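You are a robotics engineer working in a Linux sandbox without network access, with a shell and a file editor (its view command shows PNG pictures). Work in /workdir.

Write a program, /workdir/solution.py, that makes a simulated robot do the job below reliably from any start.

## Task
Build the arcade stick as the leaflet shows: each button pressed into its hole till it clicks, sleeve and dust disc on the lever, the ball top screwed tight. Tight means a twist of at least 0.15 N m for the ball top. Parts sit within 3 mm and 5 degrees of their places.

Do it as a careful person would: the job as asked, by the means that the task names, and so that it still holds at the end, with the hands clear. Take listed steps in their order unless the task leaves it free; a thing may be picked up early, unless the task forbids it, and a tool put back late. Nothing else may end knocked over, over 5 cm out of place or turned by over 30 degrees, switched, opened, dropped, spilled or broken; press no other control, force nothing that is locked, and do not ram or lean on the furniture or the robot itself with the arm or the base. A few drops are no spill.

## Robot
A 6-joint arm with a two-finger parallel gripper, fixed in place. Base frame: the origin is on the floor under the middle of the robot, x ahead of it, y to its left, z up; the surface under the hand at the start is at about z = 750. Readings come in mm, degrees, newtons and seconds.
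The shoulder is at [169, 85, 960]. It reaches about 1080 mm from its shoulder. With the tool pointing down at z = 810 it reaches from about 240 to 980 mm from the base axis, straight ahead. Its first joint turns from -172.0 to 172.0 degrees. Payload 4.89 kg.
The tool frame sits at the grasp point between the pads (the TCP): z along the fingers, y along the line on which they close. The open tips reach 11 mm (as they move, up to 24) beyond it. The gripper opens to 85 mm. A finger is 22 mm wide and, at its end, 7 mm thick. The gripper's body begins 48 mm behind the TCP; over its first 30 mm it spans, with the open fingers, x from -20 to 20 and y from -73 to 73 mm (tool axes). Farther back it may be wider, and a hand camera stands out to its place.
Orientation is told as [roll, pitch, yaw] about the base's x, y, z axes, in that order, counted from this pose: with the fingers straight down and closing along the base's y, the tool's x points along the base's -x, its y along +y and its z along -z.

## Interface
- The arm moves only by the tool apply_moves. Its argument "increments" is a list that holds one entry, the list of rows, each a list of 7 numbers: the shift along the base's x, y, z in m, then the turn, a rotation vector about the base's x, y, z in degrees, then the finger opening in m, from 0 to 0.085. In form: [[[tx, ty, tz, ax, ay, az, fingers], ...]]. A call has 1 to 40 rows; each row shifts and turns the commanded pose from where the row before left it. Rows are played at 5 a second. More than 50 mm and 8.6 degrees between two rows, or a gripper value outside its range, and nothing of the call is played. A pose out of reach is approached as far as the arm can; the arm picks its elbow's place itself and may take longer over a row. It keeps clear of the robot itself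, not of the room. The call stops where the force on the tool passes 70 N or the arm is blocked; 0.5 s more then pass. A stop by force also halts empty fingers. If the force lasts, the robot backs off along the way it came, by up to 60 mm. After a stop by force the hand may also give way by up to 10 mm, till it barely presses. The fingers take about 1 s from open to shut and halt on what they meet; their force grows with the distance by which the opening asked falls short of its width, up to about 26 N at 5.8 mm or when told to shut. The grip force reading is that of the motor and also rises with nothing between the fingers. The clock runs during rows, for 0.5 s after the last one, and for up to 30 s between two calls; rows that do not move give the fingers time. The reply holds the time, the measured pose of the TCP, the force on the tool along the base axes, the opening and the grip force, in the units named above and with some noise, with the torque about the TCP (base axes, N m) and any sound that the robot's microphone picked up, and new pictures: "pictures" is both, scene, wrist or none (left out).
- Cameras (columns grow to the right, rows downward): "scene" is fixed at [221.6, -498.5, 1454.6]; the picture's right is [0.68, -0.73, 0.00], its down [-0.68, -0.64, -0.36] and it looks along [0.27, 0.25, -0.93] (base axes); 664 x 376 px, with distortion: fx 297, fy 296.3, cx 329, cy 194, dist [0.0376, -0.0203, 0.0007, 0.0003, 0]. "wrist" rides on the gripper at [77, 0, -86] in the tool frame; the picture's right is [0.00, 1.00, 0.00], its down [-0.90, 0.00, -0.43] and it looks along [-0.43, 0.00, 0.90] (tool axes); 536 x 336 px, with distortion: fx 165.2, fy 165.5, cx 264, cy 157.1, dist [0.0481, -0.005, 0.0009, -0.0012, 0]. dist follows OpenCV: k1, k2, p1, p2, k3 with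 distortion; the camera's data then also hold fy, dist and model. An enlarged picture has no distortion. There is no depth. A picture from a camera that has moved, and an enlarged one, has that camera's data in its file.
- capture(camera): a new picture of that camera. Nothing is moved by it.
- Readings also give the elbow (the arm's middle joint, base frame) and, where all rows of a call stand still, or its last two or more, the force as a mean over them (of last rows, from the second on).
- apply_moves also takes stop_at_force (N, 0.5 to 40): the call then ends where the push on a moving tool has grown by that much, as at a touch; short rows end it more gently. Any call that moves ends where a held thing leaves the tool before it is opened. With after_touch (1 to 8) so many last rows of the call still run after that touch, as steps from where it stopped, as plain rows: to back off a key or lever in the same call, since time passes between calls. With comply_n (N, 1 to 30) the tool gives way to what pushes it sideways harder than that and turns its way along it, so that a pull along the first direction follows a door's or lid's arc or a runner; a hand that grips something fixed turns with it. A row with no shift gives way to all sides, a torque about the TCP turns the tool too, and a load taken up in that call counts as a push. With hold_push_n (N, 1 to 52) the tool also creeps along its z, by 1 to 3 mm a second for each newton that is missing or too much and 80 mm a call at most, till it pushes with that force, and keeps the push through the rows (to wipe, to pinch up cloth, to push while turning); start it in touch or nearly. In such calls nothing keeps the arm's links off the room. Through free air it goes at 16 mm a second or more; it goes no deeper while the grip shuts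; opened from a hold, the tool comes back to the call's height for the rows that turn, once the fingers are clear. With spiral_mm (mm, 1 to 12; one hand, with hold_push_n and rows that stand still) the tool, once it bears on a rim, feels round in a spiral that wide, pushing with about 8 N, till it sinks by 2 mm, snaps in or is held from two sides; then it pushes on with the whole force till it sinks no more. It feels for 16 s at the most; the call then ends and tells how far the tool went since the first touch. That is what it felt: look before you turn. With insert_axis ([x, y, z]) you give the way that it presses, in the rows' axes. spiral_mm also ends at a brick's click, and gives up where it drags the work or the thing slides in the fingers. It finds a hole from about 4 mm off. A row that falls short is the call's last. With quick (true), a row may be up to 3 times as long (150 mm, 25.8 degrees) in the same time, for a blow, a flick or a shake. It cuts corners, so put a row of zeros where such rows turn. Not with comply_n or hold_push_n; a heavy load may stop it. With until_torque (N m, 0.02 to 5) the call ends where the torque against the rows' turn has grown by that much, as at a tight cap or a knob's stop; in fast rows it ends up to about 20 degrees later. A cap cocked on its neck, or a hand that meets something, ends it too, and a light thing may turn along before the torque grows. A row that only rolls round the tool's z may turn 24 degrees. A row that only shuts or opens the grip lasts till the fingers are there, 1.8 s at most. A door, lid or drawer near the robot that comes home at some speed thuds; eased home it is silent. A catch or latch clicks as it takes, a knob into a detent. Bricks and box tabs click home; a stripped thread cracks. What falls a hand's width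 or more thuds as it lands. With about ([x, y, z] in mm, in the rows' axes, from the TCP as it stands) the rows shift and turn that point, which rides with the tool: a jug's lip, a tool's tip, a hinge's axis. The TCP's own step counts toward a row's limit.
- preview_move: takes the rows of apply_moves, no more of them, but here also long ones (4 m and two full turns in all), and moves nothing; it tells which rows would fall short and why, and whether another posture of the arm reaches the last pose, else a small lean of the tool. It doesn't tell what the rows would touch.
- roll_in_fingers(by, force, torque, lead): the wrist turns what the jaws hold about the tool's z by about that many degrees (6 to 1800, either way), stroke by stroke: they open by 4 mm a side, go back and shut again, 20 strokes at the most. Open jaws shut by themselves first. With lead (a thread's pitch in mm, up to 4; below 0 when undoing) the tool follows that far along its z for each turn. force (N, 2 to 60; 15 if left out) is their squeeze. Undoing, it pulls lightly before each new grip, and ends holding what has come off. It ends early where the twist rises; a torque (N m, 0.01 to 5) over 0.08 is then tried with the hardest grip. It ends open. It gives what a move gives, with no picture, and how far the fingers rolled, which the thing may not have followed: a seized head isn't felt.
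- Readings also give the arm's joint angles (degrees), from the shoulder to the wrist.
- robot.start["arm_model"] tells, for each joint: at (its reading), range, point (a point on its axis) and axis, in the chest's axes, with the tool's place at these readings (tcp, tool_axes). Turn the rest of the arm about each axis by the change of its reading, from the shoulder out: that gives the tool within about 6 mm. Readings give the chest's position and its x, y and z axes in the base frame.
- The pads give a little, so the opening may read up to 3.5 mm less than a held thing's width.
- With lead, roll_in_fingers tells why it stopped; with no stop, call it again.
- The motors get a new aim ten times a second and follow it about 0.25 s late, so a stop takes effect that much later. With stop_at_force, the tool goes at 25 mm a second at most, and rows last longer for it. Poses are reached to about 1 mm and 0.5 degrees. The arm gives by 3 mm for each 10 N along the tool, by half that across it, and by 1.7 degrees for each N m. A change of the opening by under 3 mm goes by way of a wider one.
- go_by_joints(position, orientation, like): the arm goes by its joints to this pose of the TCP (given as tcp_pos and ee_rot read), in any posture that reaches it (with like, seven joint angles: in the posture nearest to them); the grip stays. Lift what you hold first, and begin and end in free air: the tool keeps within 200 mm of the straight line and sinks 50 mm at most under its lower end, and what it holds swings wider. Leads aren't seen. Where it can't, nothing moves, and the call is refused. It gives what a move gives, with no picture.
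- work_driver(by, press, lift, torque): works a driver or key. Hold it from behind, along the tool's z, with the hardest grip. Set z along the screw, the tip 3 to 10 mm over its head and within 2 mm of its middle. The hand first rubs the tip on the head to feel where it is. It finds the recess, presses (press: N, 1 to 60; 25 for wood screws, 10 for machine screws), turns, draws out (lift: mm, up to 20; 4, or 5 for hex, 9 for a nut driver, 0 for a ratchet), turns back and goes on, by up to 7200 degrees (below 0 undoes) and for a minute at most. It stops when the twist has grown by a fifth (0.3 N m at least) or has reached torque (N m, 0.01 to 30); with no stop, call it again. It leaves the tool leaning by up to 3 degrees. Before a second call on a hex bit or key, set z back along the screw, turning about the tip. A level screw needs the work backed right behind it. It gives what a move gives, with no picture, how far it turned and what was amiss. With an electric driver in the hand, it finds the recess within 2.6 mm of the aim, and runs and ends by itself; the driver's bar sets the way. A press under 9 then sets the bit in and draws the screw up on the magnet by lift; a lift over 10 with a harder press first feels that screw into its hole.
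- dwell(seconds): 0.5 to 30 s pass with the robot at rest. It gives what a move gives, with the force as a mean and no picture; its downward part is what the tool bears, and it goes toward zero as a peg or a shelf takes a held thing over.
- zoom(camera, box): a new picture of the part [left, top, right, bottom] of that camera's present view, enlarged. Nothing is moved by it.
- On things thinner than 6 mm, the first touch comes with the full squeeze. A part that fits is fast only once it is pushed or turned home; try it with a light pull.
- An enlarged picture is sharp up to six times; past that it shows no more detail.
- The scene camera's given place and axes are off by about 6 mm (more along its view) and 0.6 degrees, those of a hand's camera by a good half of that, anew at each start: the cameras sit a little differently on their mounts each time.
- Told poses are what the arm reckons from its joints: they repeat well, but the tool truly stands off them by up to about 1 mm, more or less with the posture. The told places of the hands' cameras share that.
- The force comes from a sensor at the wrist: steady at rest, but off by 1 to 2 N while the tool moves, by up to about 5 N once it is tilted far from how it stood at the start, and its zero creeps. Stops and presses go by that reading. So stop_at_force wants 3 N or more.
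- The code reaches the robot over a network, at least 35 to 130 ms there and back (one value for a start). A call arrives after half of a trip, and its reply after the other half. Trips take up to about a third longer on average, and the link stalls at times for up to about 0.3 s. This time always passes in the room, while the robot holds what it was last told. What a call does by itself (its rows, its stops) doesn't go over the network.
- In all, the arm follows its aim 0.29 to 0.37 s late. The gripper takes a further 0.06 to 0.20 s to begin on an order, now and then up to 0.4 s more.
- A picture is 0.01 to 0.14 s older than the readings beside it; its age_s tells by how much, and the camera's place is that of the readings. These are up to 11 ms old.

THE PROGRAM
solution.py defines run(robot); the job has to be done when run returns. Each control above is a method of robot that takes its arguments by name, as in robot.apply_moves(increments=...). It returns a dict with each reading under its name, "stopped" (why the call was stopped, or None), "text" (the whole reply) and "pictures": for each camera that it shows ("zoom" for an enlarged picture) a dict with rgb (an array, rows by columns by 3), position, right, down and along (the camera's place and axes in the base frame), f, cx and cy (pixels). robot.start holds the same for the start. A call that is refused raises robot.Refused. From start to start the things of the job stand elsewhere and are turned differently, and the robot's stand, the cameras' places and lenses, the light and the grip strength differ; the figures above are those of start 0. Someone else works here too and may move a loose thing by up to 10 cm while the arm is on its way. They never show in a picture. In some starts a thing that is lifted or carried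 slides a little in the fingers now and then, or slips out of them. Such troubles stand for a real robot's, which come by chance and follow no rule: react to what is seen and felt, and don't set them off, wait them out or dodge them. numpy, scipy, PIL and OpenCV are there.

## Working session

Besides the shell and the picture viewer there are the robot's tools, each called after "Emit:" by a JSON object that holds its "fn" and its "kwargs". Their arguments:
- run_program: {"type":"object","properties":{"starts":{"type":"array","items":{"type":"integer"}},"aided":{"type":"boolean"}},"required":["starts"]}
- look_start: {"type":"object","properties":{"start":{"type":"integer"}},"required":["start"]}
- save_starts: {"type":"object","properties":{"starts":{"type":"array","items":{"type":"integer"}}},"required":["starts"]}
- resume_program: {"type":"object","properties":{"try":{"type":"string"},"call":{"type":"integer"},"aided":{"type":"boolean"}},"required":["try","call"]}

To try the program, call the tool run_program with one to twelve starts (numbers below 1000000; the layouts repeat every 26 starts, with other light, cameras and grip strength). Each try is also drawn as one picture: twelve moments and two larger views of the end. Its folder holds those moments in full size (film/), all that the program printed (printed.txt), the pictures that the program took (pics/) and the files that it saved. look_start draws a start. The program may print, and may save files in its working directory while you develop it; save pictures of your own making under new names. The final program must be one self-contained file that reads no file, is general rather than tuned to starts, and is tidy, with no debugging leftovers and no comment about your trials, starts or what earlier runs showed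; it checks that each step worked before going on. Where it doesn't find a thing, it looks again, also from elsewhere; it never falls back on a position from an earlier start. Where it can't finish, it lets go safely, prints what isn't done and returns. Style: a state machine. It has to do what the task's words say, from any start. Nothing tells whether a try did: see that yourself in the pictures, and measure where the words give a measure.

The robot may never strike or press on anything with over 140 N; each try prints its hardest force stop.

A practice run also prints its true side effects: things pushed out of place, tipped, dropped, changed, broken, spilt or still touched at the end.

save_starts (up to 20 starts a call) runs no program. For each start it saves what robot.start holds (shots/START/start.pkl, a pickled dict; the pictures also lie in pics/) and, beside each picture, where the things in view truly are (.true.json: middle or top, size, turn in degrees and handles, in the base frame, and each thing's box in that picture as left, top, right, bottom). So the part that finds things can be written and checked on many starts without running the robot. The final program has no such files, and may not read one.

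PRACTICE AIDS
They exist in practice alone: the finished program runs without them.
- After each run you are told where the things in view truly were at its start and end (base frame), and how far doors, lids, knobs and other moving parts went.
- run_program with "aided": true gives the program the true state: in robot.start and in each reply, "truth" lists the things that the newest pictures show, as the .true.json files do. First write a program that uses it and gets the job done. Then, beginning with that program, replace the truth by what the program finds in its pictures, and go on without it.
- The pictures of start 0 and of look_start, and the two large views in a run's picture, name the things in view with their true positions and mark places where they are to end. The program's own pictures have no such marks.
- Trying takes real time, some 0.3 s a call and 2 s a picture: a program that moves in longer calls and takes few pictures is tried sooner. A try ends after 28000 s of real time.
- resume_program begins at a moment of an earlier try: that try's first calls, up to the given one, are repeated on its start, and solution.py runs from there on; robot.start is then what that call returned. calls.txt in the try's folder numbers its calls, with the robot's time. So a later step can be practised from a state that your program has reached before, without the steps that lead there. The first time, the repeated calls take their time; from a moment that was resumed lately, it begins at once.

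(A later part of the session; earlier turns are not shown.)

```bash
cd /workdir && cat src/e_parts.py
```

```text
# ---------------------------------------------------------------- the loose parts

@dataclass(frozen=True)
class Shape:
    """A round part. Levels count along its axis from its middle, which is where it is gripped when it stands."""
    profile: tuple             # (radius, level) from bottom to top
    radius: float
    foot: float                # height of the middle when it stands
    grip_depth: float          # how far the finger tips reach past the middle
    tilts: tuple = (0,)        # the tilts at which it can rest
    bore: float = 0.0
    holder: float = 0.0        # how much higher it stands on the kit's holder

    @property
    def ends(self):
        return np.array([self.profile[0][1], self.profile[-1][1]] if self.profile else [0.0, 0.0])

    def rise(self, tilt):
        """How far its highest point is over its middle."""
        up, across = np.cos(np.radians(tilt)), np.sin(np.radians(tilt))
        return max((level * up + radius * across for radius, level in self.profile), default=self.radius)

    def drop(self, tilt):
        """How high its middle is over what it rests on."""
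        return self.rise(180 - tilt) if self.profile else self.foot

    def radius_at(self, levels):
        return np.interp(levels, *np.transpose(self.profile)[::-1], left=0, right=0) if self.profile else self.radius


def button_shape(radius, foot, grip_depth):
    corners = ((3.5, -foot), (1.85, 2 - foot), (1.85, -1.7), (0, -1.7), (0, 0.8), (1, 1.9), (3.9, 1.9), (4.1, 4.55))
    profile = tuple((radius - inset, level) for inset, level in corners) + ((0.0, BUTTON_TOP - SEAT),)
    return Shape(profile, radius, foot, grip_depth, tilts=(0, 85, 141, 180))


BUTTON = button_shape(16.5, foot=25.7, grip_depth=8.0)
SMALL_BUTTON = button_shape(13.5, foot=22.7, grip_depth=7.0)
SLEEVE = Shape(((6.75, -12.5), (6.75, 12.1)), 6.75, foot=12.5, grip_depth=5.0, tilts=(0, 90), bore=4.7, holder=5.0)
DISC = Shape(((18.95, -1.0), (18.95, 1.0)), 19.0, foot=1.0, grip_depth=5.0, bore=7.3, holder=13.0)
BALL = Shape((), 17.35, foot=16.2, grip_depth=9.0, holder=5.0)
SHAPES = dict(white=SMALL_BUTTON, red=BUTTON, yellow=BUTTON, green=BUTTON, blue=BUTTON,
              sleeve=SLEEVE, disc=DISC, ball=BALL)
COLOURS = dict(sleeve="black", disc="black", ball="red")
HUES = dict(red=2.0, yellow=46.0, green=137.0, blue=219.0)
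BUTTONS = ("white", *HUES)
NEARLY_KNOWN = 10.0            # a part placed this well shows or hides the same edges as expected


@dataclass(eq=False)
class Part:
    kind: str
    middle: np.ndarray
    axis: np.ndarray
    share: float = 1.0         # how much of its outline the pictures confirm

    @property
    def shape(self):
        return SHAPES[self.kind]

    @property
    def tilt(self):
        return angle_between(self.axis, UP)

    @property
    def centre(self):
        """The point half way between its ends."""
        return self.middle + self.shape.ends.mean() * self.axis

    @property
    def spread(self):
        """How far it reaches out from its centre, seen from above."""
        return np.hypot(self.shape.radius, np.ptp(self.shape.ends) / 2 * np.sin(np.radians(self.tilt)))


def square_to(axis):
    first = unit(np.cross(axis, UP if abs(axis[2]) < 0.9 else [1.0, 0.0, 0.0]))
    return first, np.cross(axis, first)


def directions(around, within, spacing):
    """Directions spread evenly up to some angle from a given one."""
    first, second = square_to(around)
    found = []
    for tilt in np.radians(np.arange(0, within + 0.1, spacing)):
        ways = heading(np.linspace(0, 360, int(360 * np.sin(tilt) / spacing) + 1, endpoint=False))
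        found += list(np.cos(tilt) * around + np.sin(tilt) * ways[:, :2] @ [first, second])
    return found


def circle(middle, axis, radius, spacing):
    """Points of a circle and its tangents there."""
    first, second = square_to(axis)
    angles = np.linspace(0, 2 * np.pi, int(2 * np.pi * radius / spacing), endpoint=False)[:, None]
    cos, sin = np.cos(angles), np.sin(angles)
    return middle + radius * (cos * first + sin * second), cos * second - sin * first


def outline(view, shape, middle, axis, spacing):
    """The edges that a part shows to a camera, as points and tangents."""
    sight = unit(view.place - middle)
    if shape is BALL:
        near = shape.radius / np.linalg.norm(view.place - middle)
        return circle(middle + sight * shape.radius * near, sight, shape.radius * np.sqrt(1 - near ** 2), spacing)
    apart = np.linalg.norm(np.diff(shape.profile, axis=0), axis=1) > min(1.6, 4 * view.pixel_size(middle))
    corners = [corner for corner, distinct in zip(shape.profile, np.r_[True, apart]) if distinct]
    corners += [(shape.bore, level) for level in shape.ends]
    lines = [circle(middle + level * axis, axis, radius, spacing) for radius, level in corners]
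    side = np.cross(axis, sight)
    for (radius, bottom), (_, top) in zip(shape.profile, shape.profile[1:]):
        levels = np.arange(bottom + 2, top - 1, spacing / max(np.linalg.norm(side), 0.01))[:, None]
        for sign in (-1, 1):
            lines.append((middle + levels * axis + sign * radius * unit(side), np.tile(axis, (len(levels), 1))))
    points, tangents = (np.vstack(part) for part in zip(*lines))
    onward = points[:, None] - middle + unit(view.place - points)[:, None] * np.geomspace(0.4, 36, 22)[:, None]
    levels = onward @ axis
    radii = np.linalg.norm(onward - levels[..., None] * axis, axis=-1)
    hidden = np.any((radii < shape.radius_at(levels) - 0.05) & (radii > shape.bore + 0.05), 1)
    return points[~hidden], tangents[~hidden]


def seen_outline(view, shape, middle, axis, spacing, placed=True):
    """A part's outline with weights and, as in the edge field, directions.

    All directions weigh alike, so that a straight edge cannot pass for the part. If its place is nearly known,
    what the fingers or the case hide is left out.
    """
    points, tangents = outline(view, shape, middle, axis, spacing)
    ways = -unit(view.project(points + 0.1 * tangents) - view.project(points)).dot([1, 1j]) ** 2
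    weights = 1 / (1 + 0.9 * np.real(ways * ways.mean().conjugate()))
    seen = ~view.hides(points) if placed else weights > 0
    return points[seen], tangents[seen], ways[seen], weights[seen] / max(weights[seen].sum(), 0.6 * weights.sum())


def match_outline(view, shape, middle, axis, reach, least):
    """Slides a part's outline over the picture. Returns the places where it fits, each with how well (0 to 1)."""
    points, _, ways, weights = seen_outline(view, shape, middle, axis, 1.5, reach <= NEARLY_KNOWN)
    centre = view.project(middle)
    if len(points) < 10 or not view.shows(centre, -40):
        return []
    offsets = np.rint(view.project(points) - centre).astype(int)
    half, span = np.abs(offsets).max(), int(reach / view.pixel_size(middle)) + 2
    corner = np.rint(centre).astype(int) - span - half
    size = 2 * (span + half) + 1
    kernel = np.zeros((2 * half + 1, 2 * half + 1), np.complex64)
    np.add.at(kernel, (offsets[:, 1] + half, offsets[:, 0] + half), ways * weights)
    patch = cv2.warpAffine(as_channels(view.edge_field), np.c_[np.eye(2), -corner], (size, size), flags=cv2.INTER_NEAREST)
    score = cv2.matchTemplate(patch, as_channels(kernel), cv2.TM_CCORR)
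    rows, columns = np.nonzero((score >= least) & (score == maximum_filter(score, half)))
    places = view.on_level(corner + half + np.c_[columns, rows], middle[2])
    return sorted(zip(score[rows, columns].tolist(), places), key=lambda match: -match[0])


def as_channels(image):
    return image.astype(np.complex64, copy=False)[..., None].view(np.float32)


def fit_outline(views, part, shifts, turns=(), reaches=(1.0, 0.6)):
    """Refines a part's pose. Shifts (mm) and turns (degrees) are the ways it may be off, each as long as is likely."""
    shifts, turns = np.reshape(shifts, (-1, 3)), np.reshape(turns, (-1, 3))
    scales = [view.pixel_size(part.middle) for view in views]
    values = np.zeros(len(shifts) + len(turns))

    def posed(values):
        return part.middle + values[:len(shifts)] @ shifts, turn(values[len(shifts):] @ turns)

    def misses(values):
        place, rotation = posed(values)
        return [edges.misses(view, place + local @ rotation.T) * scale
                for view, scale, (local, edges, _) in zip(views, scales, sightings)]

    for reach in reaches:
        place, rotation = posed(values)
        sightings = []
        for view, scale in zip(views, scales):
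            points, tangents, _, weights = seen_outline(view, part.shape, place, rotation @ part.axis, 1.0)
            if len(points) < 10 or not view.shows(view.project(place)):
                return replace(part, share=0.0)
            edges = find_edges(view, points, points - place, tangents, max(reach, 1.5 * scale), "any")
            sightings.append(((points - place) @ rotation, edges, weights[edges.found]))
        values = robust_fit(lambda v: np.concatenate(misses(v)), values, max(reach / 3, 0.5 * max(scales)), 150)
    place, rotation = posed(values)
    share = min(weights[np.abs(miss) < max(0.3, 0.8 * scale)].sum()
                for miss, scale, (_, _, weights) in zip(misses(values), scales, sightings))
    return Part(part.kind, place, rotation @ part.axis, share)


def kind_by_colour(view, part):
    """Which of the kit's parts of the same shape has the colour that a picture shows at a part's place, if any."""
    shape, sight, rings = part.shape, unit(view.place - part.middle), np.array([0.25, 0.45, 0.62])[:, None, None]
    if shape.profile and part.axis @ sight > 0.4:
        spokes = circle(0, part.axis, 1, 0.2)[0]
        spots = part.middle + shape.ends[1] * part.axis + spokes * (shape.bore + (shape.radius - shape.bore) * rings)
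    else:
        spots = part.centre + shape.radius * (sight + circle(0, sight, 1, 0.2)[0] * rings)
    spots = spots[:, ~view.hides(spots[-1])]
    if spots.shape[1] < 5:
        return None
    own = sample(view.rgb, view.project(spots)) + 1.0
    around = sample(view.rgb, view.project(circle(part.centre, sight, shape.radius + 16, 3.0)[0])[None]) + 1.0
    hue, saturation, _ = colorsys.rgb_to_hsv(*np.median(own, (0, 1)))
    grey = own.mean(2) / np.percentile(around.mean(2), 75)
    brightness, texture = np.median(grey), np.percentile(np.abs(np.diff(grey, axis=0)), 70)
    fits = {name: saturation > 0.35 and abs(wrap(360 * hue - known)) < 16 for name, known in HUES.items()}
    if texture < 0.28 * max(brightness, 1):
        fits.update(white=saturation < 0.2 and brightness > 0.45, black=saturation < 0.3 and brightness < 0.72)
    return next((kind for kind in SHAPES if SHAPES[kind] is shape and fits.get(COLOURS.get(kind, kind))), None)


def scan(view, kind, axis, level, wanted, least):
    """Where in a whole picture a part may be, at a given axis and height; a part's share is how well it fits."""
    tiles = box_points(np.arange(34.0, view.size[0], 67), np.arange(34.0, view.size[1], 67), [0])[:, :2]
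    places = view.on_level(tiles, level)
    for place in places[(np.linalg.norm(places - view.place, axis=1) < 750) & wanted(places, 45)]:
        reach = max(35 * view.pixel_size(place), NEARLY_KNOWN + 1)
        for score, middle in match_outline(view, SHAPES[kind], place, axis, reach, least):
            if wanted(middle, 0) and view.shows(view.project(middle), 8):
                yield Part(kind, middle, axis, score)


def sift(parts):
    """Keeps the likeliest of the parts seen at one place. A red button also fits the ball's plain outline."""
    kept = []
    for part in sorted(parts, key=lambda part: 0.35 * (part.shape is BALL) - part.share):
        if not any(overlap(part, other) for other in kept):
            kept.append(part)
    return kept


def overlap(part, other):
    return np.linalg.norm((part.centre - other.centre)[:2]) < part.shape.radius + other.shape.radius - 4


def find_standing(view, table, wanted):
    """The parts that a picture shows standing on the table or their holder."""
    parts = []
    for kind in ("red", "white", "sleeve", "disc", "ball"):
        shape = SHAPES[kind]
        level = table + shape.foot + shape.holder * (shape is DISC)
        for part in scan(view, kind, UP, level, wanted, 0.45):
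            part.kind = kind_by_colour(view, part)
            if part.kind:
                depth = unit(view.place - part.middle) * (5.0 if shape.holder else 0.5)
                part = fit_outline([view], part, [[5.0, 0, 0], [0, 5.0, 0], depth], reaches=(2.0, 1.0, 0.6))
                part.middle = view.on_level(view.project(part.middle), level)
                parts += [part] * bool(part.share > (0.7 if shape is BALL else 0.5))
    return sift(parts)


def find_leads(view, kind, floor, wanted, holes=False):
    """Where a picture may show a part that has come to rest on a floor, in any way that it can."""
    shape = SHAPES[kind]
    rests = [(turn(tilt * heading(yaw)) @ UP, shape.drop(tilt)) for tilt in shape.tilts
             for yaw in (np.arange(0.0, 360.0, 15.0) if 0 < tilt < 180 else [0.0])]
    least = 0.25 if COLOURS.get(kind, kind) in HUES else 0.3
    return [part for axis, height in rests + [(UP, 5.0)] * (holes and kind in BUTTONS)
            for part in scan(view, kind, axis, floor + height, wanted, least) if kind_by_colour(view, part) == kind]


def seen_twice(looks):
    """The parts that looks from different places agree on."""
    def agree(part, other):
        return part.kind == other.kind and np.linalg.norm(part.middle - other.middle) < 8

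    return sift([part for look in looks for part in look
                 if any(agree(part, other) for another in looks if another is not look for other in another)])


def crossing(views, places):
    """Where the lines of sight to a place seen in each picture cross, and by how much they miss each other."""
    if len(views) == 1:
        return places[0], 0.0
    rays = [unit(place - view.place) for view, place in zip(views, places)]
    across = [np.eye(3) - np.outer(ray, ray) for ray in rays]
    point = np.linalg.solve(sum(across) + 1e-6 * np.eye(3), sum(a @ place for a, place in zip(across, places)))
    return point, sum(np.linalg.norm(a @ (point - place)) for a, place in zip(across, places))


def best_pose(views, part, axes, reach):
    """The pose near a part's place, with one of some axes, that fits the pictures best."""
    best = replace(part, share=0.0)
    for axis in axes:
        middle = part.centre - part.shape.ends.mean() * axis
        matches = [match_outline(view, part.shape, middle, axis, reach, 0.15) for view in views]
        if all(matches):
            scores, places = zip(*(found[0] for found in matches))
            middle, miss = crossing(views, places)
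            score = np.mean(scores) - max(miss - 1.5, 0) / 20
            if score > best.share and np.linalg.norm(middle - part.middle) < 80:
                best = Part(part.kind, middle, axis, score)
    return best


def find_pose(views, part, within, reach):
    """Measures a part that is near a place, with its axis within some angle of the one it had."""
    within *= part.shape is not BALL
    part = best_pose(views, part, directions(part.axis, within, 7.5), reach)
    part = best_pose(views, part, directions(part.axis, min(within, 9), 3.0), 5.0)
    part = fit_outline(views, part, 3 * np.eye(3), np.multiply(square_to(part.axis), min(within, 3)))
    if part.shape.bore and part.tilt > 105:
        part.axis = -part.axis
    share = np.mean([fit_outline([view], part, 1.5 * np.eye(3)).share for view in views])
    kinds = {kind_by_colour(view, part) for view in views}
    # Glare may hide a part's colour; then the outline has to fit all the better.
    return replace(part, share=share if part.kind in kinds else share - 0.22 if kinds == {None} else 0.0)


def find_held(view, part, tool_axes):
    """Measures a held part that may have slid or swung between the fingers."""
    x, y, z = tool_axes.T
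    best = replace(part, share=0.0)
    for angle in (0,) if part.shape is BALL else range(-24, 25, 3):
        for sunk in (0.0, 2.5, 5.0):
            axis = turn(angle * y) @ part.axis
            for score, place in match_outline(view, part.shape, part.middle + sunk * z, axis, 8.0, 0.2)[:1]:
                score -= abs(angle) / 200 + sunk / 60
                best = Part(part.kind, place, axis, score) if score > best.share else best
    play = 6 if np.linalg.norm(best.middle - part.middle) > 2.4 or angle_between(best.axis, part.axis) > 1 else 1
    return fit_outline([view], best, [1.5 * play * x, y, 0.7 * play * z], [0.5 * play * y], (0.7, 0.6, 0.5))


def find_thread(view, middle):
    """The ball's axis, away from the brass ring round its thread, if the picture shows that ring."""
    sight = unit(view.place - middle)
    first, second = square_to(sight)
    flat = box_points(np.arange(-1, 1.01, 0.03), np.arange(-1, 1.01, 0.03), [0])[:, :2]
    flat = flat[np.linalg.norm(flat, axis=1) < 0.95]
    ways = flat @ [first, second] + np.sqrt(1 - np.sum(flat ** 2, 1, keepdims=True)) * sight
    red, green, blue = np.moveaxis(cv2.GaussianBlur(view.rgb, (0, 0), 1.0), 2, 0)
    brass = ((green - blue > 0.25 * red) & (green > 0.62 * red) & (green < 0.95 * red)).astype(np.float32)
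    across = unit(np.cross(ways, first + 0.01 * second))
    angles = np.linspace(0, 2 * np.pi, 24, endpoint=False)[:, None, None]
    outward = np.cos(angles) * across + np.sin(angles) * np.cross(ways, across)
    ring_share, bore_share, shell_share = (
        sample(brass, view.project(middle + BALL.foot * ways + radius * outward)).mean(0) for radius in (3.8, 1.5, 6.2))
    score = ring_share - shell_share - 0.3 * bore_share
    best = score > max(score.max() - 0.1, 0.4)
    return -unit(ways[best].mean(0)) if best.any() else None
```

```bash
cd /workdir && cat src/f_plan.py
```

```text
# ---------------------------------------------------------------- keeping the hand clear

CAMERA_PLACE = np.array([77.0, 0.0, -86.0])


def hand_outline(opening):
    """Points on the outside of the fingers, the gripper, its camera and the wrist, in tool axes."""
    half, tip = opening / 2, tip_length(opening)
    finger = np.vstack([
        box_points([-11, -4, 4, 11], [half, half + 7.5], [tip, tip - 6]),
        box_points([-11, 0, 11], [half, half + 13], [tip - 14, tip - 26, tip - 38]),
        box_points([-14, 0, 14], [half + 18, half + 31], [tip - 42]),
        box_points([-18, 18], [half + 30, max(half + 30, 66)], [-55, -75, -95])])
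    round_parts = [heading(np.arange(0, 360, 30.0)) * radius + UP * z
                   for radius, z in ((38, -80), (38, -130), (42, -190), (45, -280))]
    return np.vstack([finger, finger * [1, -1, 1], box_points([-20, 20], [-20, 0, 20], [-48]),
                      box_points([-56], [-20, 20], [-78, -128]),
                      box_points([65, 82, 99], [-17, 0, 17], [-80, -120])] + round_parts)


@dataclass
class Grasp:
    """A way to take a part. A rough one is good only for moving it out of a tight place."""
    part: Part
    cost: float = np.inf
    axes: np.ndarray = None
    point: np.ndarray = None   # the part's middle in tool axes
    width: float = 0.0
    rough: bool = False

    @property
    def position(self):
        return self.part.middle - self.axes @ self.point


@dataclass
class Hold:
    """A held part's middle and axis in tool axes, and the tool's lean for setting it down, if it has to be."""
    point: np.ndarray
    axis: np.ndarray
    lean: float = None


def upright_lean(axis):
    """The lean of the tool at which an axis, given in tool axes, points up."""
    return np.degrees(np.arctan2(-axis[..., 0], -axis[..., 2]))


def grip_level(part):
    """Where along its axis a part is gripped: a fallen one by the end that the fingers can get at."""
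    if part.shape is SLEEVE and part.tilt > 45:
        return 6.0
    return 9 - part.shape.foot if part.tilt > 125 and part.kind in BUTTONS else 0.0


class Bench:
    """What is known of the work place, and the choice of hand poses that keep clear of it."""

    LEANS = (0, 8, -8, 15, -15, 22, -22, 29, -29, 36, -36, -43, -50)

    def __init__(self, arm):
        self.arm = arm
        self.case = None
        self.parts = []
        self.done = 0
        self.area = []
        self.holder = None
        self.clutter = KDTree(np.zeros((0, 2)))
        self.bumps = []        # unseen things that the hand has met
        self.tried = []        # tool axes that have not worked out
        self.dismissed = []    # places where the part that is sought turned out not to be

    @property
    def panel(self):
        return self.case[2]

    @property
    def table(self):
        return self.panel - CASE_HEIGHT

    @property
    def carry_height(self):
        return self.panel + LEVER_HEIGHT + 52

    @property
    def filled(self):
        return min(self.done, len(HOLES))

    def beside_case(self, points, margin):
        local = (points - self.case[:3]) @ turn(UP * self.case[3])
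        return np.any(np.abs(local[..., :2]) > CASE_HALF + margin, -1)

    def floor(self, point):
        return self.table if self.beside_case(point, 0) else self.panel

    def seat(self, step):
        """Where the middle of a step's part has to end."""
        kind, place = STEPS[step]
        return case_point(self.case, place, dict(sleeve=SLEEVE.foot, disc=DISC.foot, ball=BALL_SEAT).get(kind, SEAT))

    def accounted_for(self, part):
        """Whether what looks like a part is a button that is already in, or a part that is known."""
        return (any(np.linalg.norm(part.middle - self.seat(step)) < 6 for step in range(self.filled))
                or any(np.linalg.norm(part.centre - other.centre) < 15 for other in self.parts))

    def plausible(self, part):
        """Whether a part can be where it seems to be. Round the work area stand leaflets with pictures of parts."""
        lowest, floor = part.middle[2] - part.shape.drop(part.tilt), self.floor(part.middle)
        if self.outside(part.centre) > 25:
            return abs(lowest - floor) < 5 and np.min(np.abs(part.tilt - np.array(part.shape.tilts))) < 10
        gaps = np.linalg.norm([(part.centre - self.seat(step))[:2] for step in range(len(HOLES))], axis=1)
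        if np.any(gaps[:self.filled] < 8):
            floor = self.panel + BUTTON_TOP
        elif np.any(gaps[self.filled:] < 20):
            floor = self.table
        return floor - 5 < lowest < self.panel + LEVER_HEIGHT + 5

    def settle(self, view, part):
        """Moves a part along the line of sight onto the table, the case or its holder, if it is nearly there."""
        lowest = self.floor(part.middle) + part.shape.drop(part.tilt)
        level = min((lowest, lowest + part.shape.holder), key=lambda z: abs(z - part.middle[2]))
        if abs(level - part.middle[2]) > 4:
            return part
        return replace(part, middle=view.on_level(view.project(part.middle), level))

    def outside(self, points):
        """How far points lie outside the area between the robot, the case and the parts; walls may stand there."""
        corners = [case_point(self.case, CASE_HALF * side) for side in ((1, 1), (1, -1), (-1, 1), (-1, -1))]
        sides = ConvexHull(np.array(self.area + corners + [self.arm.shoulder])[:, :2]).equations
        return np.max(points[..., :2] @ sides[:, :2].T + sides[:, 2], -1)

    def table_grid(self, margin, spacing):
        """Places on the table round the parts."""
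        spans = zip(np.min(self.area, 0)[:2] - margin, np.max(self.area, 0)[:2] + margin)
        return box_points(*(np.arange(low, high, spacing) for low, high in spans), [self.table])

    def note_clutter(self, views):
        """Notes where all pictures show something dark on the table: things that don't belong to the kit."""
        grid = self.table_grid(100, 5.0)
        brightest = np.zeros(len(grid))
        for view in views:
            light = view.rgb.max(2) / np.percentile(view.rgb.max(2), 60) + 0.01
            for points in (grid, grid + 22 * UP):
                pixels, sights = view.project(points), unit(points - view.place)
                seen = view.shows(pixels) & ~view.hides(points)
                for part in self.parts:
                    seen &= np.linalg.norm(np.cross(part.centre - view.place, sights), axis=1) > 21
                columns, rows = np.rint(pixels[seen]).astype(int).T
                brightest[seen] = np.maximum(brightest[seen], light[rows, columns])
        dark = grid[(brightest > 0) & (brightest < 0.45), :2]
        self.clutter = KDTree(dark[KDTree(dark).query_ball_point(dark, 7.5, return_length=True) > 3])

    def posts(self, without):
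        """All that stands up from the table and the case, as (place, radius, top)."""
        lever = SLEEVE.radius if self.done > len(HOLES) else SLEEVE.bore
        posts = [(case_point(self.case, LEVER), lever, self.panel + LEVER_HEIGHT)] + self.bumps
        for place, radius in zip(HOLES[:self.filled], HOLE_RADII):
            middle = case_point(self.case, place)
            posts += [(middle, radius + 1.5, self.panel + 3), (middle, radius - 2.6, self.panel + BUTTON_TOP)]
        return posts + [(part.centre, part.spread, part.middle[2] + part.shape.rise(part.tilt))
                        for part in self.parts if part is not without]

    def ground(self, points, margin, without=None):
        """The height of what stands under points, or within a margin of them."""
        height = np.where(self.beside_case(points, margin), self.table, self.panel)
        for place, radius, top in self.posts(without):
            near = np.hypot(points[..., 0] - place[0], points[..., 1] - place[1]) < radius + margin
            height = np.where(near, np.maximum(height, top), height)
        return height

    def strain(self, positions, axes, opening, without=None):
        """How awkward tool poses are; infinite where they are out of reach or the hand would hit something."""
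        lifted = np.c_[positions[:, :2], np.full(len(positions), self.carry_height)]
        usable = self.arm.reaches(positions, axes) & self.arm.reaches(lifted, axes)
        hand = hand_outline(opening)
        points = positions[usable, None] + hand @ axes[usable].transpose(0, 2, 1)
        heights = points[..., 2] - self.table
        room = np.maximum(np.minimum(18 + 0.45 * heights, 44), self.outside(without.centre) + 8 if without else 0)
        overhang = np.max(self.outside(points) - room, 1, initial=0)
        lowest = heights[:, hand[:, 2] < -15].min(1, initial=32)
        cost = (overhang / 12) ** 2 + (32 - lowest) / 3 + (self.arm.posture(positions, axes)[1][usable] / 150) ** 2
        gaps = np.full(heights.shape, np.inf)
        gaps[heights < 30] = self.clutter.query(points[heights < 30, :2], distance_upper_bound=14)[0]
        cost += 2.5 * np.maximum(14 - gaps.min(1), 0)
        for margin, price in ((1.5, np.inf), (3.5, 6.0), (7.0, 1.5)):
            clash = np.any(points[..., 2] < self.ground(points, margin, without) + 0.4, 1)
            cost += np.where(clash, price, 0)
        costs = np.full(len(positions), np.inf)
        costs[usable] = cost
        return costs + sum(8 * np.exp(10 * (np.sum(axes * tried, (1, 2)) - 3)) for tried in self.tried)

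    def blind(self, part, positions, axes):
        """Whether something stands between a part and the hand's camera, for tool poses."""
        sights = unit(positions + axes @ CAMERA_PLACE - part.centre)
        points = part.centre + sights[:, None] * np.arange(10.0, 120.0, 8.0)[:, None]
        return np.any(points[..., 2] < self.ground(points, 0, part), 1)

    def _improve(self, best, axes, costs, level, width, pad_spots, rough=False):
        """The better of a grasp and some others. A pad spot is (extra cost, offset, distance from the finger tips)."""
        part = best.part
        for price, offset, depth in pad_spots:
            if costs.min() + price < best.cost:
                points = -level * part.axis @ axes
                points[:, 0] += offset
                points[:, 2] += tip_length(width) - depth
                positions = part.middle - np.einsum("nij,nj->ni", axes, points)
                total = costs + price + self.strain(positions, axes, width + GAP, part)
                total += 10 * self.blind(part, positions + HOVER * UP, axes)
                i = total.argmin()
                if total[i] < best.cost:
                    best = Grasp(part, total[i], axes[i], points[i], width, rough)
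        return best

    def lies_flat(self, part):
        return part.shape is DISC and part.middle[2] - self.floor(part.middle) < 7

    def plan_grasp(self, part):
        """The best way to take a part so that it can then be stood upright, or as nearly so as the hand can lean."""
        shape, level, best = part.shape, grip_level(part), Grasp(part)
        yaws = bearing(part.axis) + np.arange(0.0, 360.0, 6.0)
        if self.lies_flat(part):
            # Only a finger's corner gets low enough for the rim of a flat disc.
            axes = attitudes(yaws, (36, -36, -43, -50))
            leans = upright_lean(UP @ axes)
            costs = np.where(leans > 0, 0, 5 + leans / 10) + (20 * (part.axis @ axes)[:, 1]) ** 2
            return self._improve(best, axes, costs, -shape.foot, 2 * shape.radius, [(0, 11 * np.sign(leans), 0.0)])
        straight = shape is BALL and part.tilt < UPRIGHT and self.outside(part.middle) < 10
        axes = attitudes(yaws, (0,) if straight else self.LEANS)
        askew = np.degrees(np.arcsin(np.abs(part.axis @ axes)[:, 1])) / (12 if shape is BALL else 3)
        axes, askew = axes[askew < 4], askew[askew < 4]
        now, later = upright_lean(UP @ axes), upright_lean(part.axis @ axes)
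        feasible = self.limited(later)
        left = np.abs(later - feasible)
        costs = (now / 15) ** 2 + askew ** 2 + left / 3 + 15 * (left > max(22, part.tilt - 68))
        slant_now, slant_later = np.sin(np.radians([now, feasible]))
        offset, depth = 4.75 * (slant_now + slant_later), shape.grip_depth * (1 - 0.3 * np.abs(slant_now))
        best = self._improve(best, axes, costs, level, 2 * shape.radius_at(level), [
            (0, offset, depth), (3, offset, 0.6 * depth), (9, 6.5, 0.7 * depth), (9, -6.5, 0.7 * depth),
            (12, offset, 0.2 * depth)])
        if 45 < part.tilt < 135 and shape is not BALL:
            axes = attitudes(yaws, (0, 15, -15))
            best = self._improve(best, axes, np.full(len(axes), 45.0), shape.ends.mean(), 2 * part.spread - 4,
                                 [(0, 0.0, 5.0), (3, 0.0, 2.0), (4, 6.5, 4.0), (4, -6.5, 4.0)], rough=True)
        return best

    def limited(self, lean):
        return np.clip(lean, min(self.LEANS), max(self.LEANS))

    def plan_setting(self, hold, target, opening, axes):
        """The best turn about the upright of the tool's axes for bringing a held point down to a target.

        Returns its cost, the axes, and how far over the target the point has to stay for the fingers to be clear.
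        """
        turns = np.arange(-180.0, 180.0, 10.0)
        axes = turn(UP * turns[:, None]) @ axes
        positions = target - axes @ hold
        points = positions[:, None] + hand_outline(opening) @ axes.transpose(0, 2, 1)
        lifts = np.max(self.ground(points, 3.6) + 1.5 - points[..., 2], 1, initial=0)
        costs = self.strain(positions + lifts[:, None] * UP, axes, opening) + lifts / 2 + np.abs(turns) / 200
        best = costs.argmin()
        return costs[best], axes[best], lifts[best]

    def turning_place(self, position, axes):
        """The nearest place on the way to the case where the hand has room to turn."""
        hub = at_height(self.case, position[2])
        for share in np.linspace(0, 1, 9):
            place = position + share * (hub - position)
            upright = attitude(self.arm.outward(place))
            if self.outside(place) < -55 and self.arm.reaches(place + 30 * heading(self.arm.outward(place)), upright):
                break
        return place if self.arm.reaches(place, axes) else position

    def free_places(self):
        """Places on the table that lie well inside the work area and away from everything in it, best first."""
        grid = self.table_grid(0, 15.0)
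        sides = ConvexHull(np.array(self.area)[:, :2]).equations
        room = np.minimum(-self.outside(grid), 45 - np.max(grid[:, :2] @ sides[:, :2].T + sides[:, 2], 1) * 3)
        for place, radius, _ in self.posts(None) + [(self.holder, 65.0, 0)] * (self.holder is not None):
            room = np.minimum(room, np.linalg.norm((grid - place)[:, :2], axis=1) - radius)
        local = np.abs((grid - self.case[:3]) @ turn(UP * self.case[3]))[:, :2]
        room = np.minimum(room, np.linalg.norm(np.maximum(local - CASE_HALF, 0), axis=1))
        room -= np.maximum(np.linalg.norm((grid - self.arm.shoulder)[:, :2], axis=1) - 680, 0) / 2
        return grid[np.argsort(-room)]
```

```bash
cd /workdir && sed -n 1,320p src/g_job.py
```

```text
# ---------------------------------------------------------------- the job

class State(Enum):
    FIND_CASE = auto()
    CALIBRATE = auto()
    SURVEY = auto()
    SEARCH = auto()
    APPROACH = auto()
    GRASP = auto()
    SET_DOWN = auto()
    STUDY_BALL = auto()
    ALIGN = auto()
    LOWER = auto()
    PRESS = auto()
    SCREW = auto()
    UNSCREW = auto()
    CHECK = auto()
    RECOVER = auto()
    INSPECT = auto()
    GIVE_UP = auto()
    END = auto()


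# Views of the case for calibration: yaw, direction and size of the tilt, distance, and shift to the side.
CALIBRATION_VIEWS = ((0, 0, 0, 320, 0), (60, 0, 0, 200, 0), (150, 0, 25, 210, 0), (90, 0, 0, 210, 70),
                     (90, 0, 0, 210, -70), (0, 0, 25, 210, 0), (0, 0, 0, 190, 0), (-70, -60, 22, 210, 0),
                     (-150, 0, 0, 190, 0), (-90, 30, 25, 210, 0))
PATIENCE = dict.fromkeys(State, 14) | {State.SURVEY: 2, State.APPROACH: 30}


class Job:
    """The state machine. Each state is the method of its name, which returns the next state."""

    def __init__(self, robot):
        self.robot = robot
        self.arm = Arm(robot)
        self.eye = Eye(robot, self.arm)
        self.bench = Bench(self.arm)
        self.visits = Counter()
        self.calibrated = False
        self.case_fresh = False    # whether the case has been found anew since the last part was lowered
        self.plan = None           # how the present step's part is to be taken
        self.hold = None           # how it is held
        self.setting = None        # the tool's axes for fitting it, and how far over its seat it is let go
        self.left_at = None        # where it was last, while it is neither held nor known to be anywhere
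        self.thread_known = False
        self.tight = False

    def run(self):
        state = State.FIND_CASE
        while state is not State.END:
            self.visits[state] += 1
            if self.visits[state] > PATIENCE[state]:
                state = State.GIVE_UP
            try:
                state = getattr(self, state.name.lower())()
            except (Interrupted, self.robot.Refused):
                state = State.END if state is State.GIVE_UP else State.RECOVER
        for step in range(self.bench.done, len(STEPS)):
            print(f"Not done: {describe(step)}.")

    # ---- helpers

    @property
    def kind(self):
        return STEPS[self.bench.done][0]

    @property
    def shape(self):
        return SHAPES[self.kind]

    @property
    def seat(self):
        return self.bench.seat(self.bench.done)

    @property
    def screwable(self):
        """Whether the held ball's thread is known to point along the fingers."""
        return self.thread_known and angle_between(self.hold.axis, -UP) < 5

    def resume(self):
        if self.hold:
            return State.ALIGN if self.hold.lean is None else State.SET_DOWN
        if not self.calibrated:
            return State.CALIBRATE
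        if not self.bench.area:
            return State.SURVEY
        if self.bench.done == len(STEPS):
            return State.INSPECT
        return State.APPROACH if self.left_at is None else State.CHECK

    def advance(self):
        self.bench.done += 1
        self.bench.bumps, self.bench.tried, self.bench.dismissed, self.left_at = [], [], [], None
        self.visits.clear()
        return self.resume()

    def move(self, position, axes=None, wary=False, step=30.0, **options):
        """Goes to a pose, or as near as the arm gets; round the robot's own body if that is in the way."""
        arm = self.arm
        axes = arm.axes if axes is None else axes
        if self.hold and self.shape in (BALL, SLEEVE):
            step = min(step, 12.0)    # if they slipped out at speed, they would roll far
        for _ in range(4):
            if not arm.go(position, axes, step=step, **options, **({"stop_at_force": 8.0} if wary else {})):
                raise Interrupted
            if not (arm.short and arm.swing_towards(position)):
                break

    def insist(self, position):
        """Makes sure that the last move got to where it should."""
        if np.linalg.norm(self.arm.position - position) > 4:
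            raise Interrupted

    def rise(self, height):
        if self.arm.position[2] < height - 2:
            self.move(at_height(self.arm.position, height), step=15)

    def travel(self, position, axes, opening=None):
        """Goes over everything to a pose. The hand turns only where it has room, and feels its way in strange places."""
        arm, bench = self.arm, self.bench
        near = np.linalg.norm((position - arm.position)[:2]) < 12
        turning = Rotation.from_matrix(axes @ arm.axes.T).magnitude() > np.radians(10)
        strange = bool(bench.area) and bench.outside(position) > 25
        if turning or not near:
            self.rise(bench.carry_height)
            above = at_height(position, max(position[2], bench.carry_height))
            if turning:
                inside = bench.turning_place(arm.position, arm.axes)
                if np.linalg.norm(inside - arm.position) > 5:
                    self.move(inside, opening=opening)
                self.move(bench.turning_place(above, axes), axes, opening=opening)
            if above[2] > position[2] + 5:
                self.move(above, axes, strange, opening=opening)
        self.move(position, axes, strange or position[2] < bench.carry_height - 5, opening=opening, step=20, rest=2)

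    def look(self, target, height):
        view = self.eye.look(target, height)
        view.blocks.append(case_block(self.bench.case))
        return view

    def look_over_case(self, case, height):
        """A picture of the case from above."""
        axes = attitude(self.arm.outward(case))
        self.rise(case[2] + 90)
        self.move(self.eye.stand(case[:3], axes, 320), axes, rest=2)
        return self.eye.look(case[:3], height)

    def track_case(self, view):
        """Refines the case's pose in a picture; tells whether it is still about where it was."""
        pose, _, share = fit_case(view, self.bench.case, self.bench.filled)
        if share > 0.4:
            self.bench.case = pose
        return share > 0.4

    def case_guesses(self):
        """Where the case may be: where it was, where the fixed camera shows it, and where the hand's camera does."""
        panel, filled = TABLE_Z + CASE_HEIGHT, self.bench.filled
        if self.bench.case is not None:
            yield 1.0, self.bench.case
        scene = View(self.robot.capture(camera="scene")["pictures"]["scene"])
        yield search_case(scene, panel, (450, 0), (550, 950), filled)
        for angle in (-60, -20, 20, 60):
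            place = at_height(self.arm.shoulder + 350 * heading(angle), panel + 230)
            self.rise(panel + 90)
            self.move(place, attitude(angle), rest=2)
            yield search_case(self.eye.look(at_height(place, panel), 900), panel, place, 450, filled)

    # ---- finding things

    def find_case(self):
        bench = self.bench
        for score, guess in self.case_guesses():
            if score < 0.4:
                continue
            score, pose = search_case(self.look_over_case(guess, 380), guess[2], guess, 260, bench.filled)
            if score < 0.4:
                continue
            pose, _, share = fit_case(self.look_over_case(pose, 230), pose, bench.filled, 0.7 if self.calibrated else 6.0)
            if share > 0.4:
                bench.case, self.case_fresh = pose, bool(self.hold)
                return self.resume()
        return State.GIVE_UP

    def calibrate(self):
        """Finds how the hand's camera sits on its mount, from views of the case."""
        bench, shots, misfit = self.bench, [], np.inf
        first, outward = bench.case, self.arm.outward(bench.case)
        middle = case_point(bench.case, (20, 5))
        for yaw, direction, tilt, distance, side in CALIBRATION_VIEWS:
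            axes = turn(np.cross(-UP, heading(outward + direction)) * tilt) @ attitude(outward + yaw)
            position = self.eye.stand(middle, axes, distance) + side * axes[:, 1]
            if not self.arm.reaches(position, axes):
                continue
            self.move(position, axes, rest=2)
            view = self.eye.look(middle, 190)
            pose, sightings, share = fit_case(view, bench.case, 0, height_play=6.0)
            if share < 0.6:
                pose = search_case(view, bench.panel, middle, 200, 0)[1]
                pose, sightings, share = fit_case(view, pose, 0, height_play=6.0)
            if share < 0.45 or np.linalg.norm(pose[:2] - first[:2]) > 15:
                return State.FIND_CASE
            shots.append((view, sightings))
            self.eye.mount_error, bench.case, misfit = calibrate(shots, bench.case)
        if misfit > 0.5:
            self.eye.mount_error = np.zeros(6)
            return State.FIND_CASE
        self.calibrated = True
        return self.resume()

    def round_trip(self, shift):
        """Looks in all directions from above the case; yields the pictures taken at each stand."""
        bench = self.bench
        hub = at_height(bench.case, bench.table + 280) + shift
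        for yaw in self.arm.outward(bench.case) + np.array([0, -50, 50, 100, -100, -150, 150]):
            for side in (-45, 45):
                self.travel(hub + side * heading(yaw + 90), attitude(yaw, 18), opening=85)
                yield [self.look(at_height(hub + far * heading(yaw), bench.table), 290) for far in (100, 330)]

    def on_table(self, places, doubt):
        return self.bench.beside_case(places, 5 - doubt)

    def on_panel(self, places, doubt):
        return ~self.bench.beside_case(places, 10 + doubt)

    def survey(self):
        """Looks round until all parts that are still needed have been seen from two places."""
        bench, looks, pictures = self.bench, [], []
        needed = Counter(kind for kind, _ in STEPS[bench.done:])
        for views in self.round_trip(-50 * bool(bench.area) * heading(self.arm.outward(bench.case))):
            looks.append(sift([part for view in views for part in find_standing(view, bench.table, self.on_table)]))
            pictures += views
            bench.parts = seen_twice(looks)
            if not needed - Counter(part.kind for part in bench.parts):
                break
        bench.area += [part.middle for part in bench.parts]
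        if not bench.area:
            return State.FIND_CASE
        if bench.holder is None:
            bench.holder = next((part.middle for part in bench.parts if part.kind == "disc"), None)
        bench.note_clutter(pictures)
        return State.APPROACH

    def lookouts(self):
        """Pictures for a search: first of where the part was last, from several sides, then of everything."""
        arm, bench = self.arm, self.bench
        if self.left_at is not None:
            place = at_height(self.left_at, bench.floor(self.left_at))
            for yaw, height in zip(arm.outward(place) + np.array([0, 110, -110]), (230, 330, 330)):
                axes = attitude(yaw)
                stand = bench.turning_place(self.eye.stand(place, axes, 300), axes)
                if arm.reaches(stand, axes):
                    self.travel(stand, axes, opening=85)
                    yield self.look(place, height)
        for views in self.round_trip(45 * heading(137.0 * self.visits[State.SEARCH])):
            yield from views

    def search(self):
        """Looks for the present step's part, however and wherever it has come to rest."""
        bench = self.bench
        self.thread_known = False
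        for view in self.lookouts():
            leads = (find_leads(view, self.kind, bench.table, self.on_table)
                     + find_leads(view, self.kind, bench.panel, self.on_panel, holes=True))
            if self.kind not in BUTTONS and view.shows(view.project(self.seat), 30):
                leads.append(Part(self.kind, self.seat + 10 * UP, UP, 0.5))
            leads = [lead for lead in leads if not bench.accounted_for(lead)
                     and sum(np.linalg.norm(lead.centre - place) < 20 for place in bench.dismissed) < 2]
            for lead in sift(leads)[:3]:
                part = self.study(lead)
                if part:
                    return self.judge(part)
                bench.dismissed.append(lead.centre)
        self.left_at, bench.dismissed = None, []
        return State.SURVEY

    def study(self, lead):
        """Looks closely at a lead from two places; gives the part if it really is one."""
        arm, bench = self.arm, self.bench
        view = self.look(lead.centre, 100)
        around = lead.centre + 25 * heading(np.arange(0.0, 360.0, 45.0))
        whole = self.eye.whole()

        def drawback(shift):
            unseen = whole.hides(around - shift) | ~whole.shows(whole.project(around - shift))
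            parallax = angle_between(view.place - lead.centre, view.place + shift - lead.centre)
            place = arm.position + shift
            return bench.outside(place) / 5 + 100 * unseen.mean() - 3 * parallax + 999 * ~arm.reaches(place, arm.axes)

        self.move(arm.position + min(85 * heading(np.arange(0.0, 360.0, 30.0)), key=drawback), rest=2)
        part = find_pose([view, self.look(lead.centre, 100)], lead, 180, 18)
        if part.share < 0.53 or not bench.plausible(part) or bench.accounted_for(part):
            return None
        return bench.settle(view, replace(part, axis=UP) if part.tilt < 6 else part)

    def judge(self, part):
        """Decides what to do with the present step's part, now that it has been seen."""
        off = part.middle - self.seat
        if np.linalg.norm(off[:2]) < 2 and part.tilt < 8:
            seated = abs(off[2]) < 2
            if self.kind in BUTTONS and off[2] < 14:
                return self.advance() if seated and self.visits[State.PRESS] else State.PRESS
            if seated and (self.shape is not BALL or self.tight):
                return self.advance()
        if part.shape is SLEEVE and part.tilt > 75:
            part = min((part, replace(part, axis=-part.axis)), key=lambda either: self.bench.plan_grasp(either).cost)
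        self.bench.parts.append(part)
        self.left_at = None
        return State.APPROACH

    # ---- taking a part

    def approach(self):
        """Brings the hand over the part of the present step and measures where exactly it is."""
        bench = self.bench
        plans = [bench.plan_grasp(part) for part in bench.parts if part.kind == self.kind]
        if not plans:
            return State.SEARCH
```

```bash
cd /workdir && sed -n 321,620p src/g_job.py
```

```text
        plan = min(plans, key=lambda plan: plan.cost - (bench.floor(plan.part.middle) - bench.table))
        part = None
        if plan.axes is None:
            bench.bumps = []
        else:
            self.travel(plan.position + HOVER * UP, plan.axes, plan.width + GAP)
            part = self.measure(plan.part)
            bench.tried += [plan.axes] * (part is None)
        bench.parts.remove(plan.part)
        if part is None:
            self.left_at = plan.part.centre
            bench.dismissed.append(self.left_at)
            return State.SEARCH
        bench.parts.append(part)
        leeway = UPRIGHT if part.shape is BALL else 4 + self.visits[State.APPROACH]
        turned = angle_between(part.axis, plan.part.axis) > leeway
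        if turned or np.linalg.norm(part.middle - plan.part.middle) > 5:
            return State.APPROACH
        self.plan = replace(plan, part=part)
        return State.GRASP

    def measure(self, earlier):
        """Measures a part from near by, if it is still there: what it rests on, and how it lies."""
        shape, view = earlier.shape, self.look(earlier.centre, 90)
        part = find_pose([view], earlier, 15 * (earlier.tilt > 1), 25)
        if part.share < 0.5:
            return None
        part = fit_outline([view], part, 8 * np.eye(3))
        settled = self.bench.settle(view, part)
        if settled is not part:
            part = fit_outline([view], settled, np.diag([5, 5, 0.3]))
        if shape is BALL:
            axis = find_thread(view, part.middle)
            on_holder = part.middle[2] > self.bench.table + shape.foot + shape.holder / 2
            part.axis = part.axis if axis is None else axis
            self.thread_known |= axis is not None or (on_holder and not self.visits[State.SEARCH])
        return part

    def grasp(self):
        arm, bench, plan = self.arm, self.bench, self.plan
        part, position = plan.part, plan.position
        self.move(position + 28 * UP, plan.axes, wary=True, step=10, rest=1)
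        self.insist(position + 28 * UP)
        arm.centre(plan.point, part.middle, 0.5)
        flat = bench.lies_flat(part)
        if arm.feel(position[2] - 5 * flat, force=4.0, step=2.0 if flat else 4.0) and arm.position[2] > position[2] + 2:
            self.note_bump()
            self.rise(position[2] + HOVER)
            return State.APPROACH
        if flat:
            arm.go(arm.position - 3 * UP)
        point = (part.middle - arm.position) @ arm.axes
        arm.clamp(plan.width - 4 if flat else 0)
        if not (arm.width > 10 if plan.rough else abs(arm.width - plan.width) < 3):
            arm.release(plan.width + GAP)
            self.rise(position[2] + HOVER)
            return State.APPROACH
        bench.parts.remove(part)
        self.hold = Hold(point * [1, plan.rough, 1], part.axis @ arm.axes)
        if plan.rough:
            self.hold.lean = upright_lean(UP @ arm.axes)
        elif part.tilt > (55 if part.shape is DISC else UPRIGHT) or (part.shape is BALL and not self.screwable):
            self.hold.lean = bench.limited(upright_lean(self.hold.axis))
        if part.shape is BALL and np.linalg.norm(part.middle - self.seat) < 13:
            return State.UNSCREW
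        self.rise(bench.carry_height)
        return self.resume()

    def note_bump(self):
        """Remembers that a finger met something unseen on its way down."""
        arm = self.arm
        side = np.sign(np.cross(arm.axes[:, 1], UP) @ arm.reply["wrist_torque"])
        tip = arm.place_of([0, side * (arm.width / 2 + 6), tip_length(arm.width)])
        self.bench.bumps.append((tip, 3.0, tip[2] + 2))
        self.bench.tried.append(arm.axes)

    def set_down(self):
        """Puts the held part on a free place of the table, with the tool at the lean chosen for that."""
        arm, bench, hold, shape = self.arm, self.bench, self.hold, self.shape
        leaning, opening = attitude(tilt_and_yaw(arm.axes)[1], hold.lean or 0.0), arm.width + GAP
        places = bench.free_places()[:12:3] + shape.drop(angle_between(leaning @ hold.axis, UP)) * UP
        plans = [(*bench.plan_setting(hold.point, place, opening, leaning), place) for place in places]
        _, axes, _, place = min(plans, key=lambda plan: plan[0])
        position = place - axes @ hold.point
        self.travel(at_height(position, bench.carry_height), axes)
        self.insist(at_height(position, bench.carry_height))
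        if not arm.feel(position[2] + 12, force=4.0, step=5.0):
            arm.feel(position[2] - 5, force=3.0, step=1.5)
        if arm.position[2] > position[2] + 6:
            bench.bumps.append((place, 15.0, arm.position[2] - position[2] + bench.table))
        part = Part(self.kind, at_height(arm.place_of(hold.point), place[2]), arm.axes @ hold.axis)
        self.let_go(opening)
        self.rise(arm.position[2] + HOVER)
        if part.tilt > 25 and shape is not BALL:
            return State.SEARCH
        axis = part.axis if shape is BALL and self.thread_known else UP
        bench.parts.append(Part(self.kind, at_height(part.middle, bench.table + shape.foot), axis))
        self.left_at = None
        return State.STUDY_BALL if shape is BALL else State.APPROACH

    def study_ball(self):
        """Looks for the ball's thread from low down on all sides. Where it doesn't show, it points downwards."""
        arm, bench, released = self.arm, self.bench, self.bench.parts[-1]
        bench.parts[-1] = ball = replace(released, axis=UP)
        for yaw in np.arange(-150.0, 151.0, 60.0):
            axes = attitude(arm.outward(ball.middle) + yaw, 25)
            positions = ball.middle - axes @ [0, 0, 45] + np.arange(0.0, 60.0, 10.0)[:, None] * UP
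            costs = bench.strain(positions, np.tile(axes, (len(positions), 1, 1)), 85, ball) + np.arange(len(positions))
            if costs.min() > 20:
                continue
            self.travel(positions[costs.argmin()], axes, opening=85)
            bench.parts[-1] = ball = self.measure(ball) or ball
            if ball.tilt > 1:
                return State.APPROACH
        rolled = turn(np.degrees(np.cross(UP, ball.middle - released.middle) / BALL.radius)) @ released.axis
        if released.tilt > 25 and 25 < angle_between(rolled, UP) < 70:
            ball.axis = rolled
        self.thread_known = True
        return State.APPROACH

    # ---- fitting a part

    def let_go(self, opening):
        self.left_at, self.hold, self.bench.dismissed = self.arm.place_of(self.hold.point), None, []
        self.arm.release(opening)

    def put_aside(self, lean=None):
        """Has the held part set down, to be taken afresh."""
        self.hold.lean = self.bench.limited(upright_lean(self.hold.axis)) if lean is None else lean
        return State.SET_DOWN

    def align(self):
        """Brings the held part over its place and measures both the case and the part."""
        arm, bench, hold = self.arm, self.bench, self.hold
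        upright = turn(swing(arm.axes @ hold.axis, UP)) @ arm.axes
        cost, axes, lift = bench.plan_setting(hold.point, self.seat, arm.width + GAP - 3, upright)
        if np.isinf(cost):
            return self.put_aside()
        planned = self.seat
        self.travel(at_height(planned - axes @ hold.point, bench.carry_height), axes)
        if not self.track_case(self.look(planned + 15 * unit(axes[:, 0] * [1, 1, 0]), 130)) and not self.case_fresh:
            return State.FIND_CASE
        expected = Part(self.kind, arm.place_of(hold.point), arm.axes @ hold.axis)
        part = find_held(self.look(expected.middle, 60), expected, arm.axes)
        if part.share < 0.5:
            return self.put_aside()
        hold.point = (part.middle - arm.position) @ arm.axes
        if angle_between(part.axis, expected.axis) > 2.5:
            hold.axis = part.axis @ arm.axes
            return State.ALIGN
        if np.linalg.norm(self.seat - planned) > 10 or np.linalg.norm(part.middle - expected.middle) > 3:
            return State.ALIGN
        self.setting = (axes, lift)
        return State.LOWER

    def lower(self):
        """Lowers the part into its hole or onto the lever, and lets go of it there."""
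        arm, bench, shape = self.arm, self.bench, self.shape
        (axes, lift), self.case_fresh = self.setting, False
        seated = self.seat - axes @ self.hold.point
        rim = {SLEEVE: SHAFT_HEIGHT, DISC: SHAFT_HEIGHT, BALL: LEVER_HEIGHT}.get(shape, 0)
        mouth = seated[2] + bench.panel + rim + shape.foot - self.seat[2]
        bottom = seated[2] + max(lift, 1.5)
        entered = max(mouth - {BALL: 2.3, DISC: 12.0}.get(shape, 4.0), bottom + 1)
        above = at_height(seated, mouth + (13 if shape.bore else 4))
        self.move(above, axes, wary=True, step=12, rest=1)
        self.insist(above)
        arm.centre(self.hold.point, self.seat)
        arm.feel(bottom, force=9.0, step=2.0)
        if arm.position[2] > entered:
            arm.spiral(3.0, 8.0)
        if arm.position[2] > entered:
            self.rise(bench.carry_height)
            if self.visits[State.LOWER] % 2:
                return State.ALIGN
            self.thread_known = False
            return self.put_aside(min(bench.LEANS) if shape is BALL else None)
        if shape is BALL:
            return State.SCREW
        self.let_go(arm.width + GAP - 3)
        self.rise(mouth + 20)
        return State.PRESS if self.kind in BUTTONS else State.CHECK

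    def press(self):
        """Presses the button home with the shut fingers."""
        arm, bench = self.arm, self.bench
        tip = UP * tip_length(0)
        top = at_height(self.seat, bench.panel + BUTTON_TOP)
        axes = bench.plan_setting(tip, top + 2 * UP, 0, attitude(tilt_and_yaw(arm.axes)[1]))[1]
        self.travel(top + tip + 28 * UP, axes, opening=0)
        self.insist(top + tip + 28 * UP)
        clicked = False
        for force in (5.0, 12.0, 20.0):
            touched = arm.feel(top[2] + tip[2] - 2 - 0.4 * force, force=force, step=2.0)
            clicked = arm.heard("snap", "click")
            if clicked or not touched:
                break
            self.move(arm.position + 5 * UP)
        self.rise(bench.carry_height)
        return self.advance() if clicked else State.CHECK

    def screw(self):
        arm = self.arm
        self.left_at, self.hold = self.seat, None
        for _ in range(6):
            arm.roll(720, TIGHT)
            if arm.stopped:
                break
        self.tight = "torque asked" in (arm.stopped or "")
        arm.release(2 * BALL.radius + GAP)
        self.rise(self.bench.carry_height + 20)
        return State.CHECK

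    def unscrew(self):
        """Takes the ball off the lever, however far it has gone on."""
        arm, self.tight = self.arm, False
        for _ in range(6):
            arm.roll(-720, 2 * TIGHT)
            if abs(arm.width - 2 * BALL.radius) < 3:
                arm.clamp()
                self.move(arm.position + 12 * UP, wary=True, step=2.0)
                self.rise(self.bench.carry_height)
                return self.put_aside(0.0)
        self.let_go(2 * BALL.radius + GAP)
        return State.CHECK

    def check(self):
        """Looks whether the part is in its place."""
        arm, bench = self.arm, self.bench
        axes = attitude(tilt_and_yaw(arm.axes)[1])
        stand = at_height(self.seat, bench.carry_height + 20)
        self.travel(stand, axes if arm.reaches(stand, axes) else attitude(arm.outward(stand)), opening=85)
        if not self.track_case(self.look(self.seat + 15 * arm.axes[:, 0], 150)):
            return State.FIND_CASE
        view = self.look(self.seat, 70)
        part = fit_outline([view], Part(self.kind, self.seat, UP), np.diag([0.7, 0.7, 4.0]), reaches=(3.0, 1.5, 0.7))
        if part.share > 0.55 and np.linalg.norm(part.middle - self.seat) < 2 and kind_by_colour(view, part) == self.kind:
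            return self.judge(part)
        return State.SEARCH

    # ---- ends

    def recover(self):
        """Gets the hand clear after an interruption, and sees whether it still holds its part."""
        arm = self.arm
        slipped = self.hold and not arm.clamped
        if not slipped:
            self.bench.tried.append(arm.axes)
        self.move(arm.position + 20 * UP, step=8, rest=10)
        if not slipped:
            return State.FIND_CASE
        arm.clamp()
        if arm.width > 8:
            return self.put_aside(upright_lean(UP @ arm.axes))
        self.let_go(20)
        return State.CHECK

    def inspect(self):
        """Takes the hand away and looks the finished stick over."""
        view = self.look_over_case(self.bench.case, 230)
        self.track_case(view)
        for step, (kind, _) in enumerate(STEPS):
            if not SHAPES[kind].bore and kind_by_colour(view, Part(kind, self.bench.seat(step), UP)) != kind:
                print(f"Not seen in the last look: {describe(step)}.")
        return State.END

    def give_up(self):
        if self.hold:
            self.set_down()
        self.rise(TABLE_Z + 200)
        return State.END


def describe(step):
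    kind, place = STEPS[step]
    name = dict(sleeve="lever sleeve", disc="dust disc", ball="ball top").get(kind, f"{kind} button")
    return f"step {step + 1}, the {name} at {place[0]:.0f}, {place[1]:.0f} mm on the case"


def run(robot):
    Job(robot).run()
```

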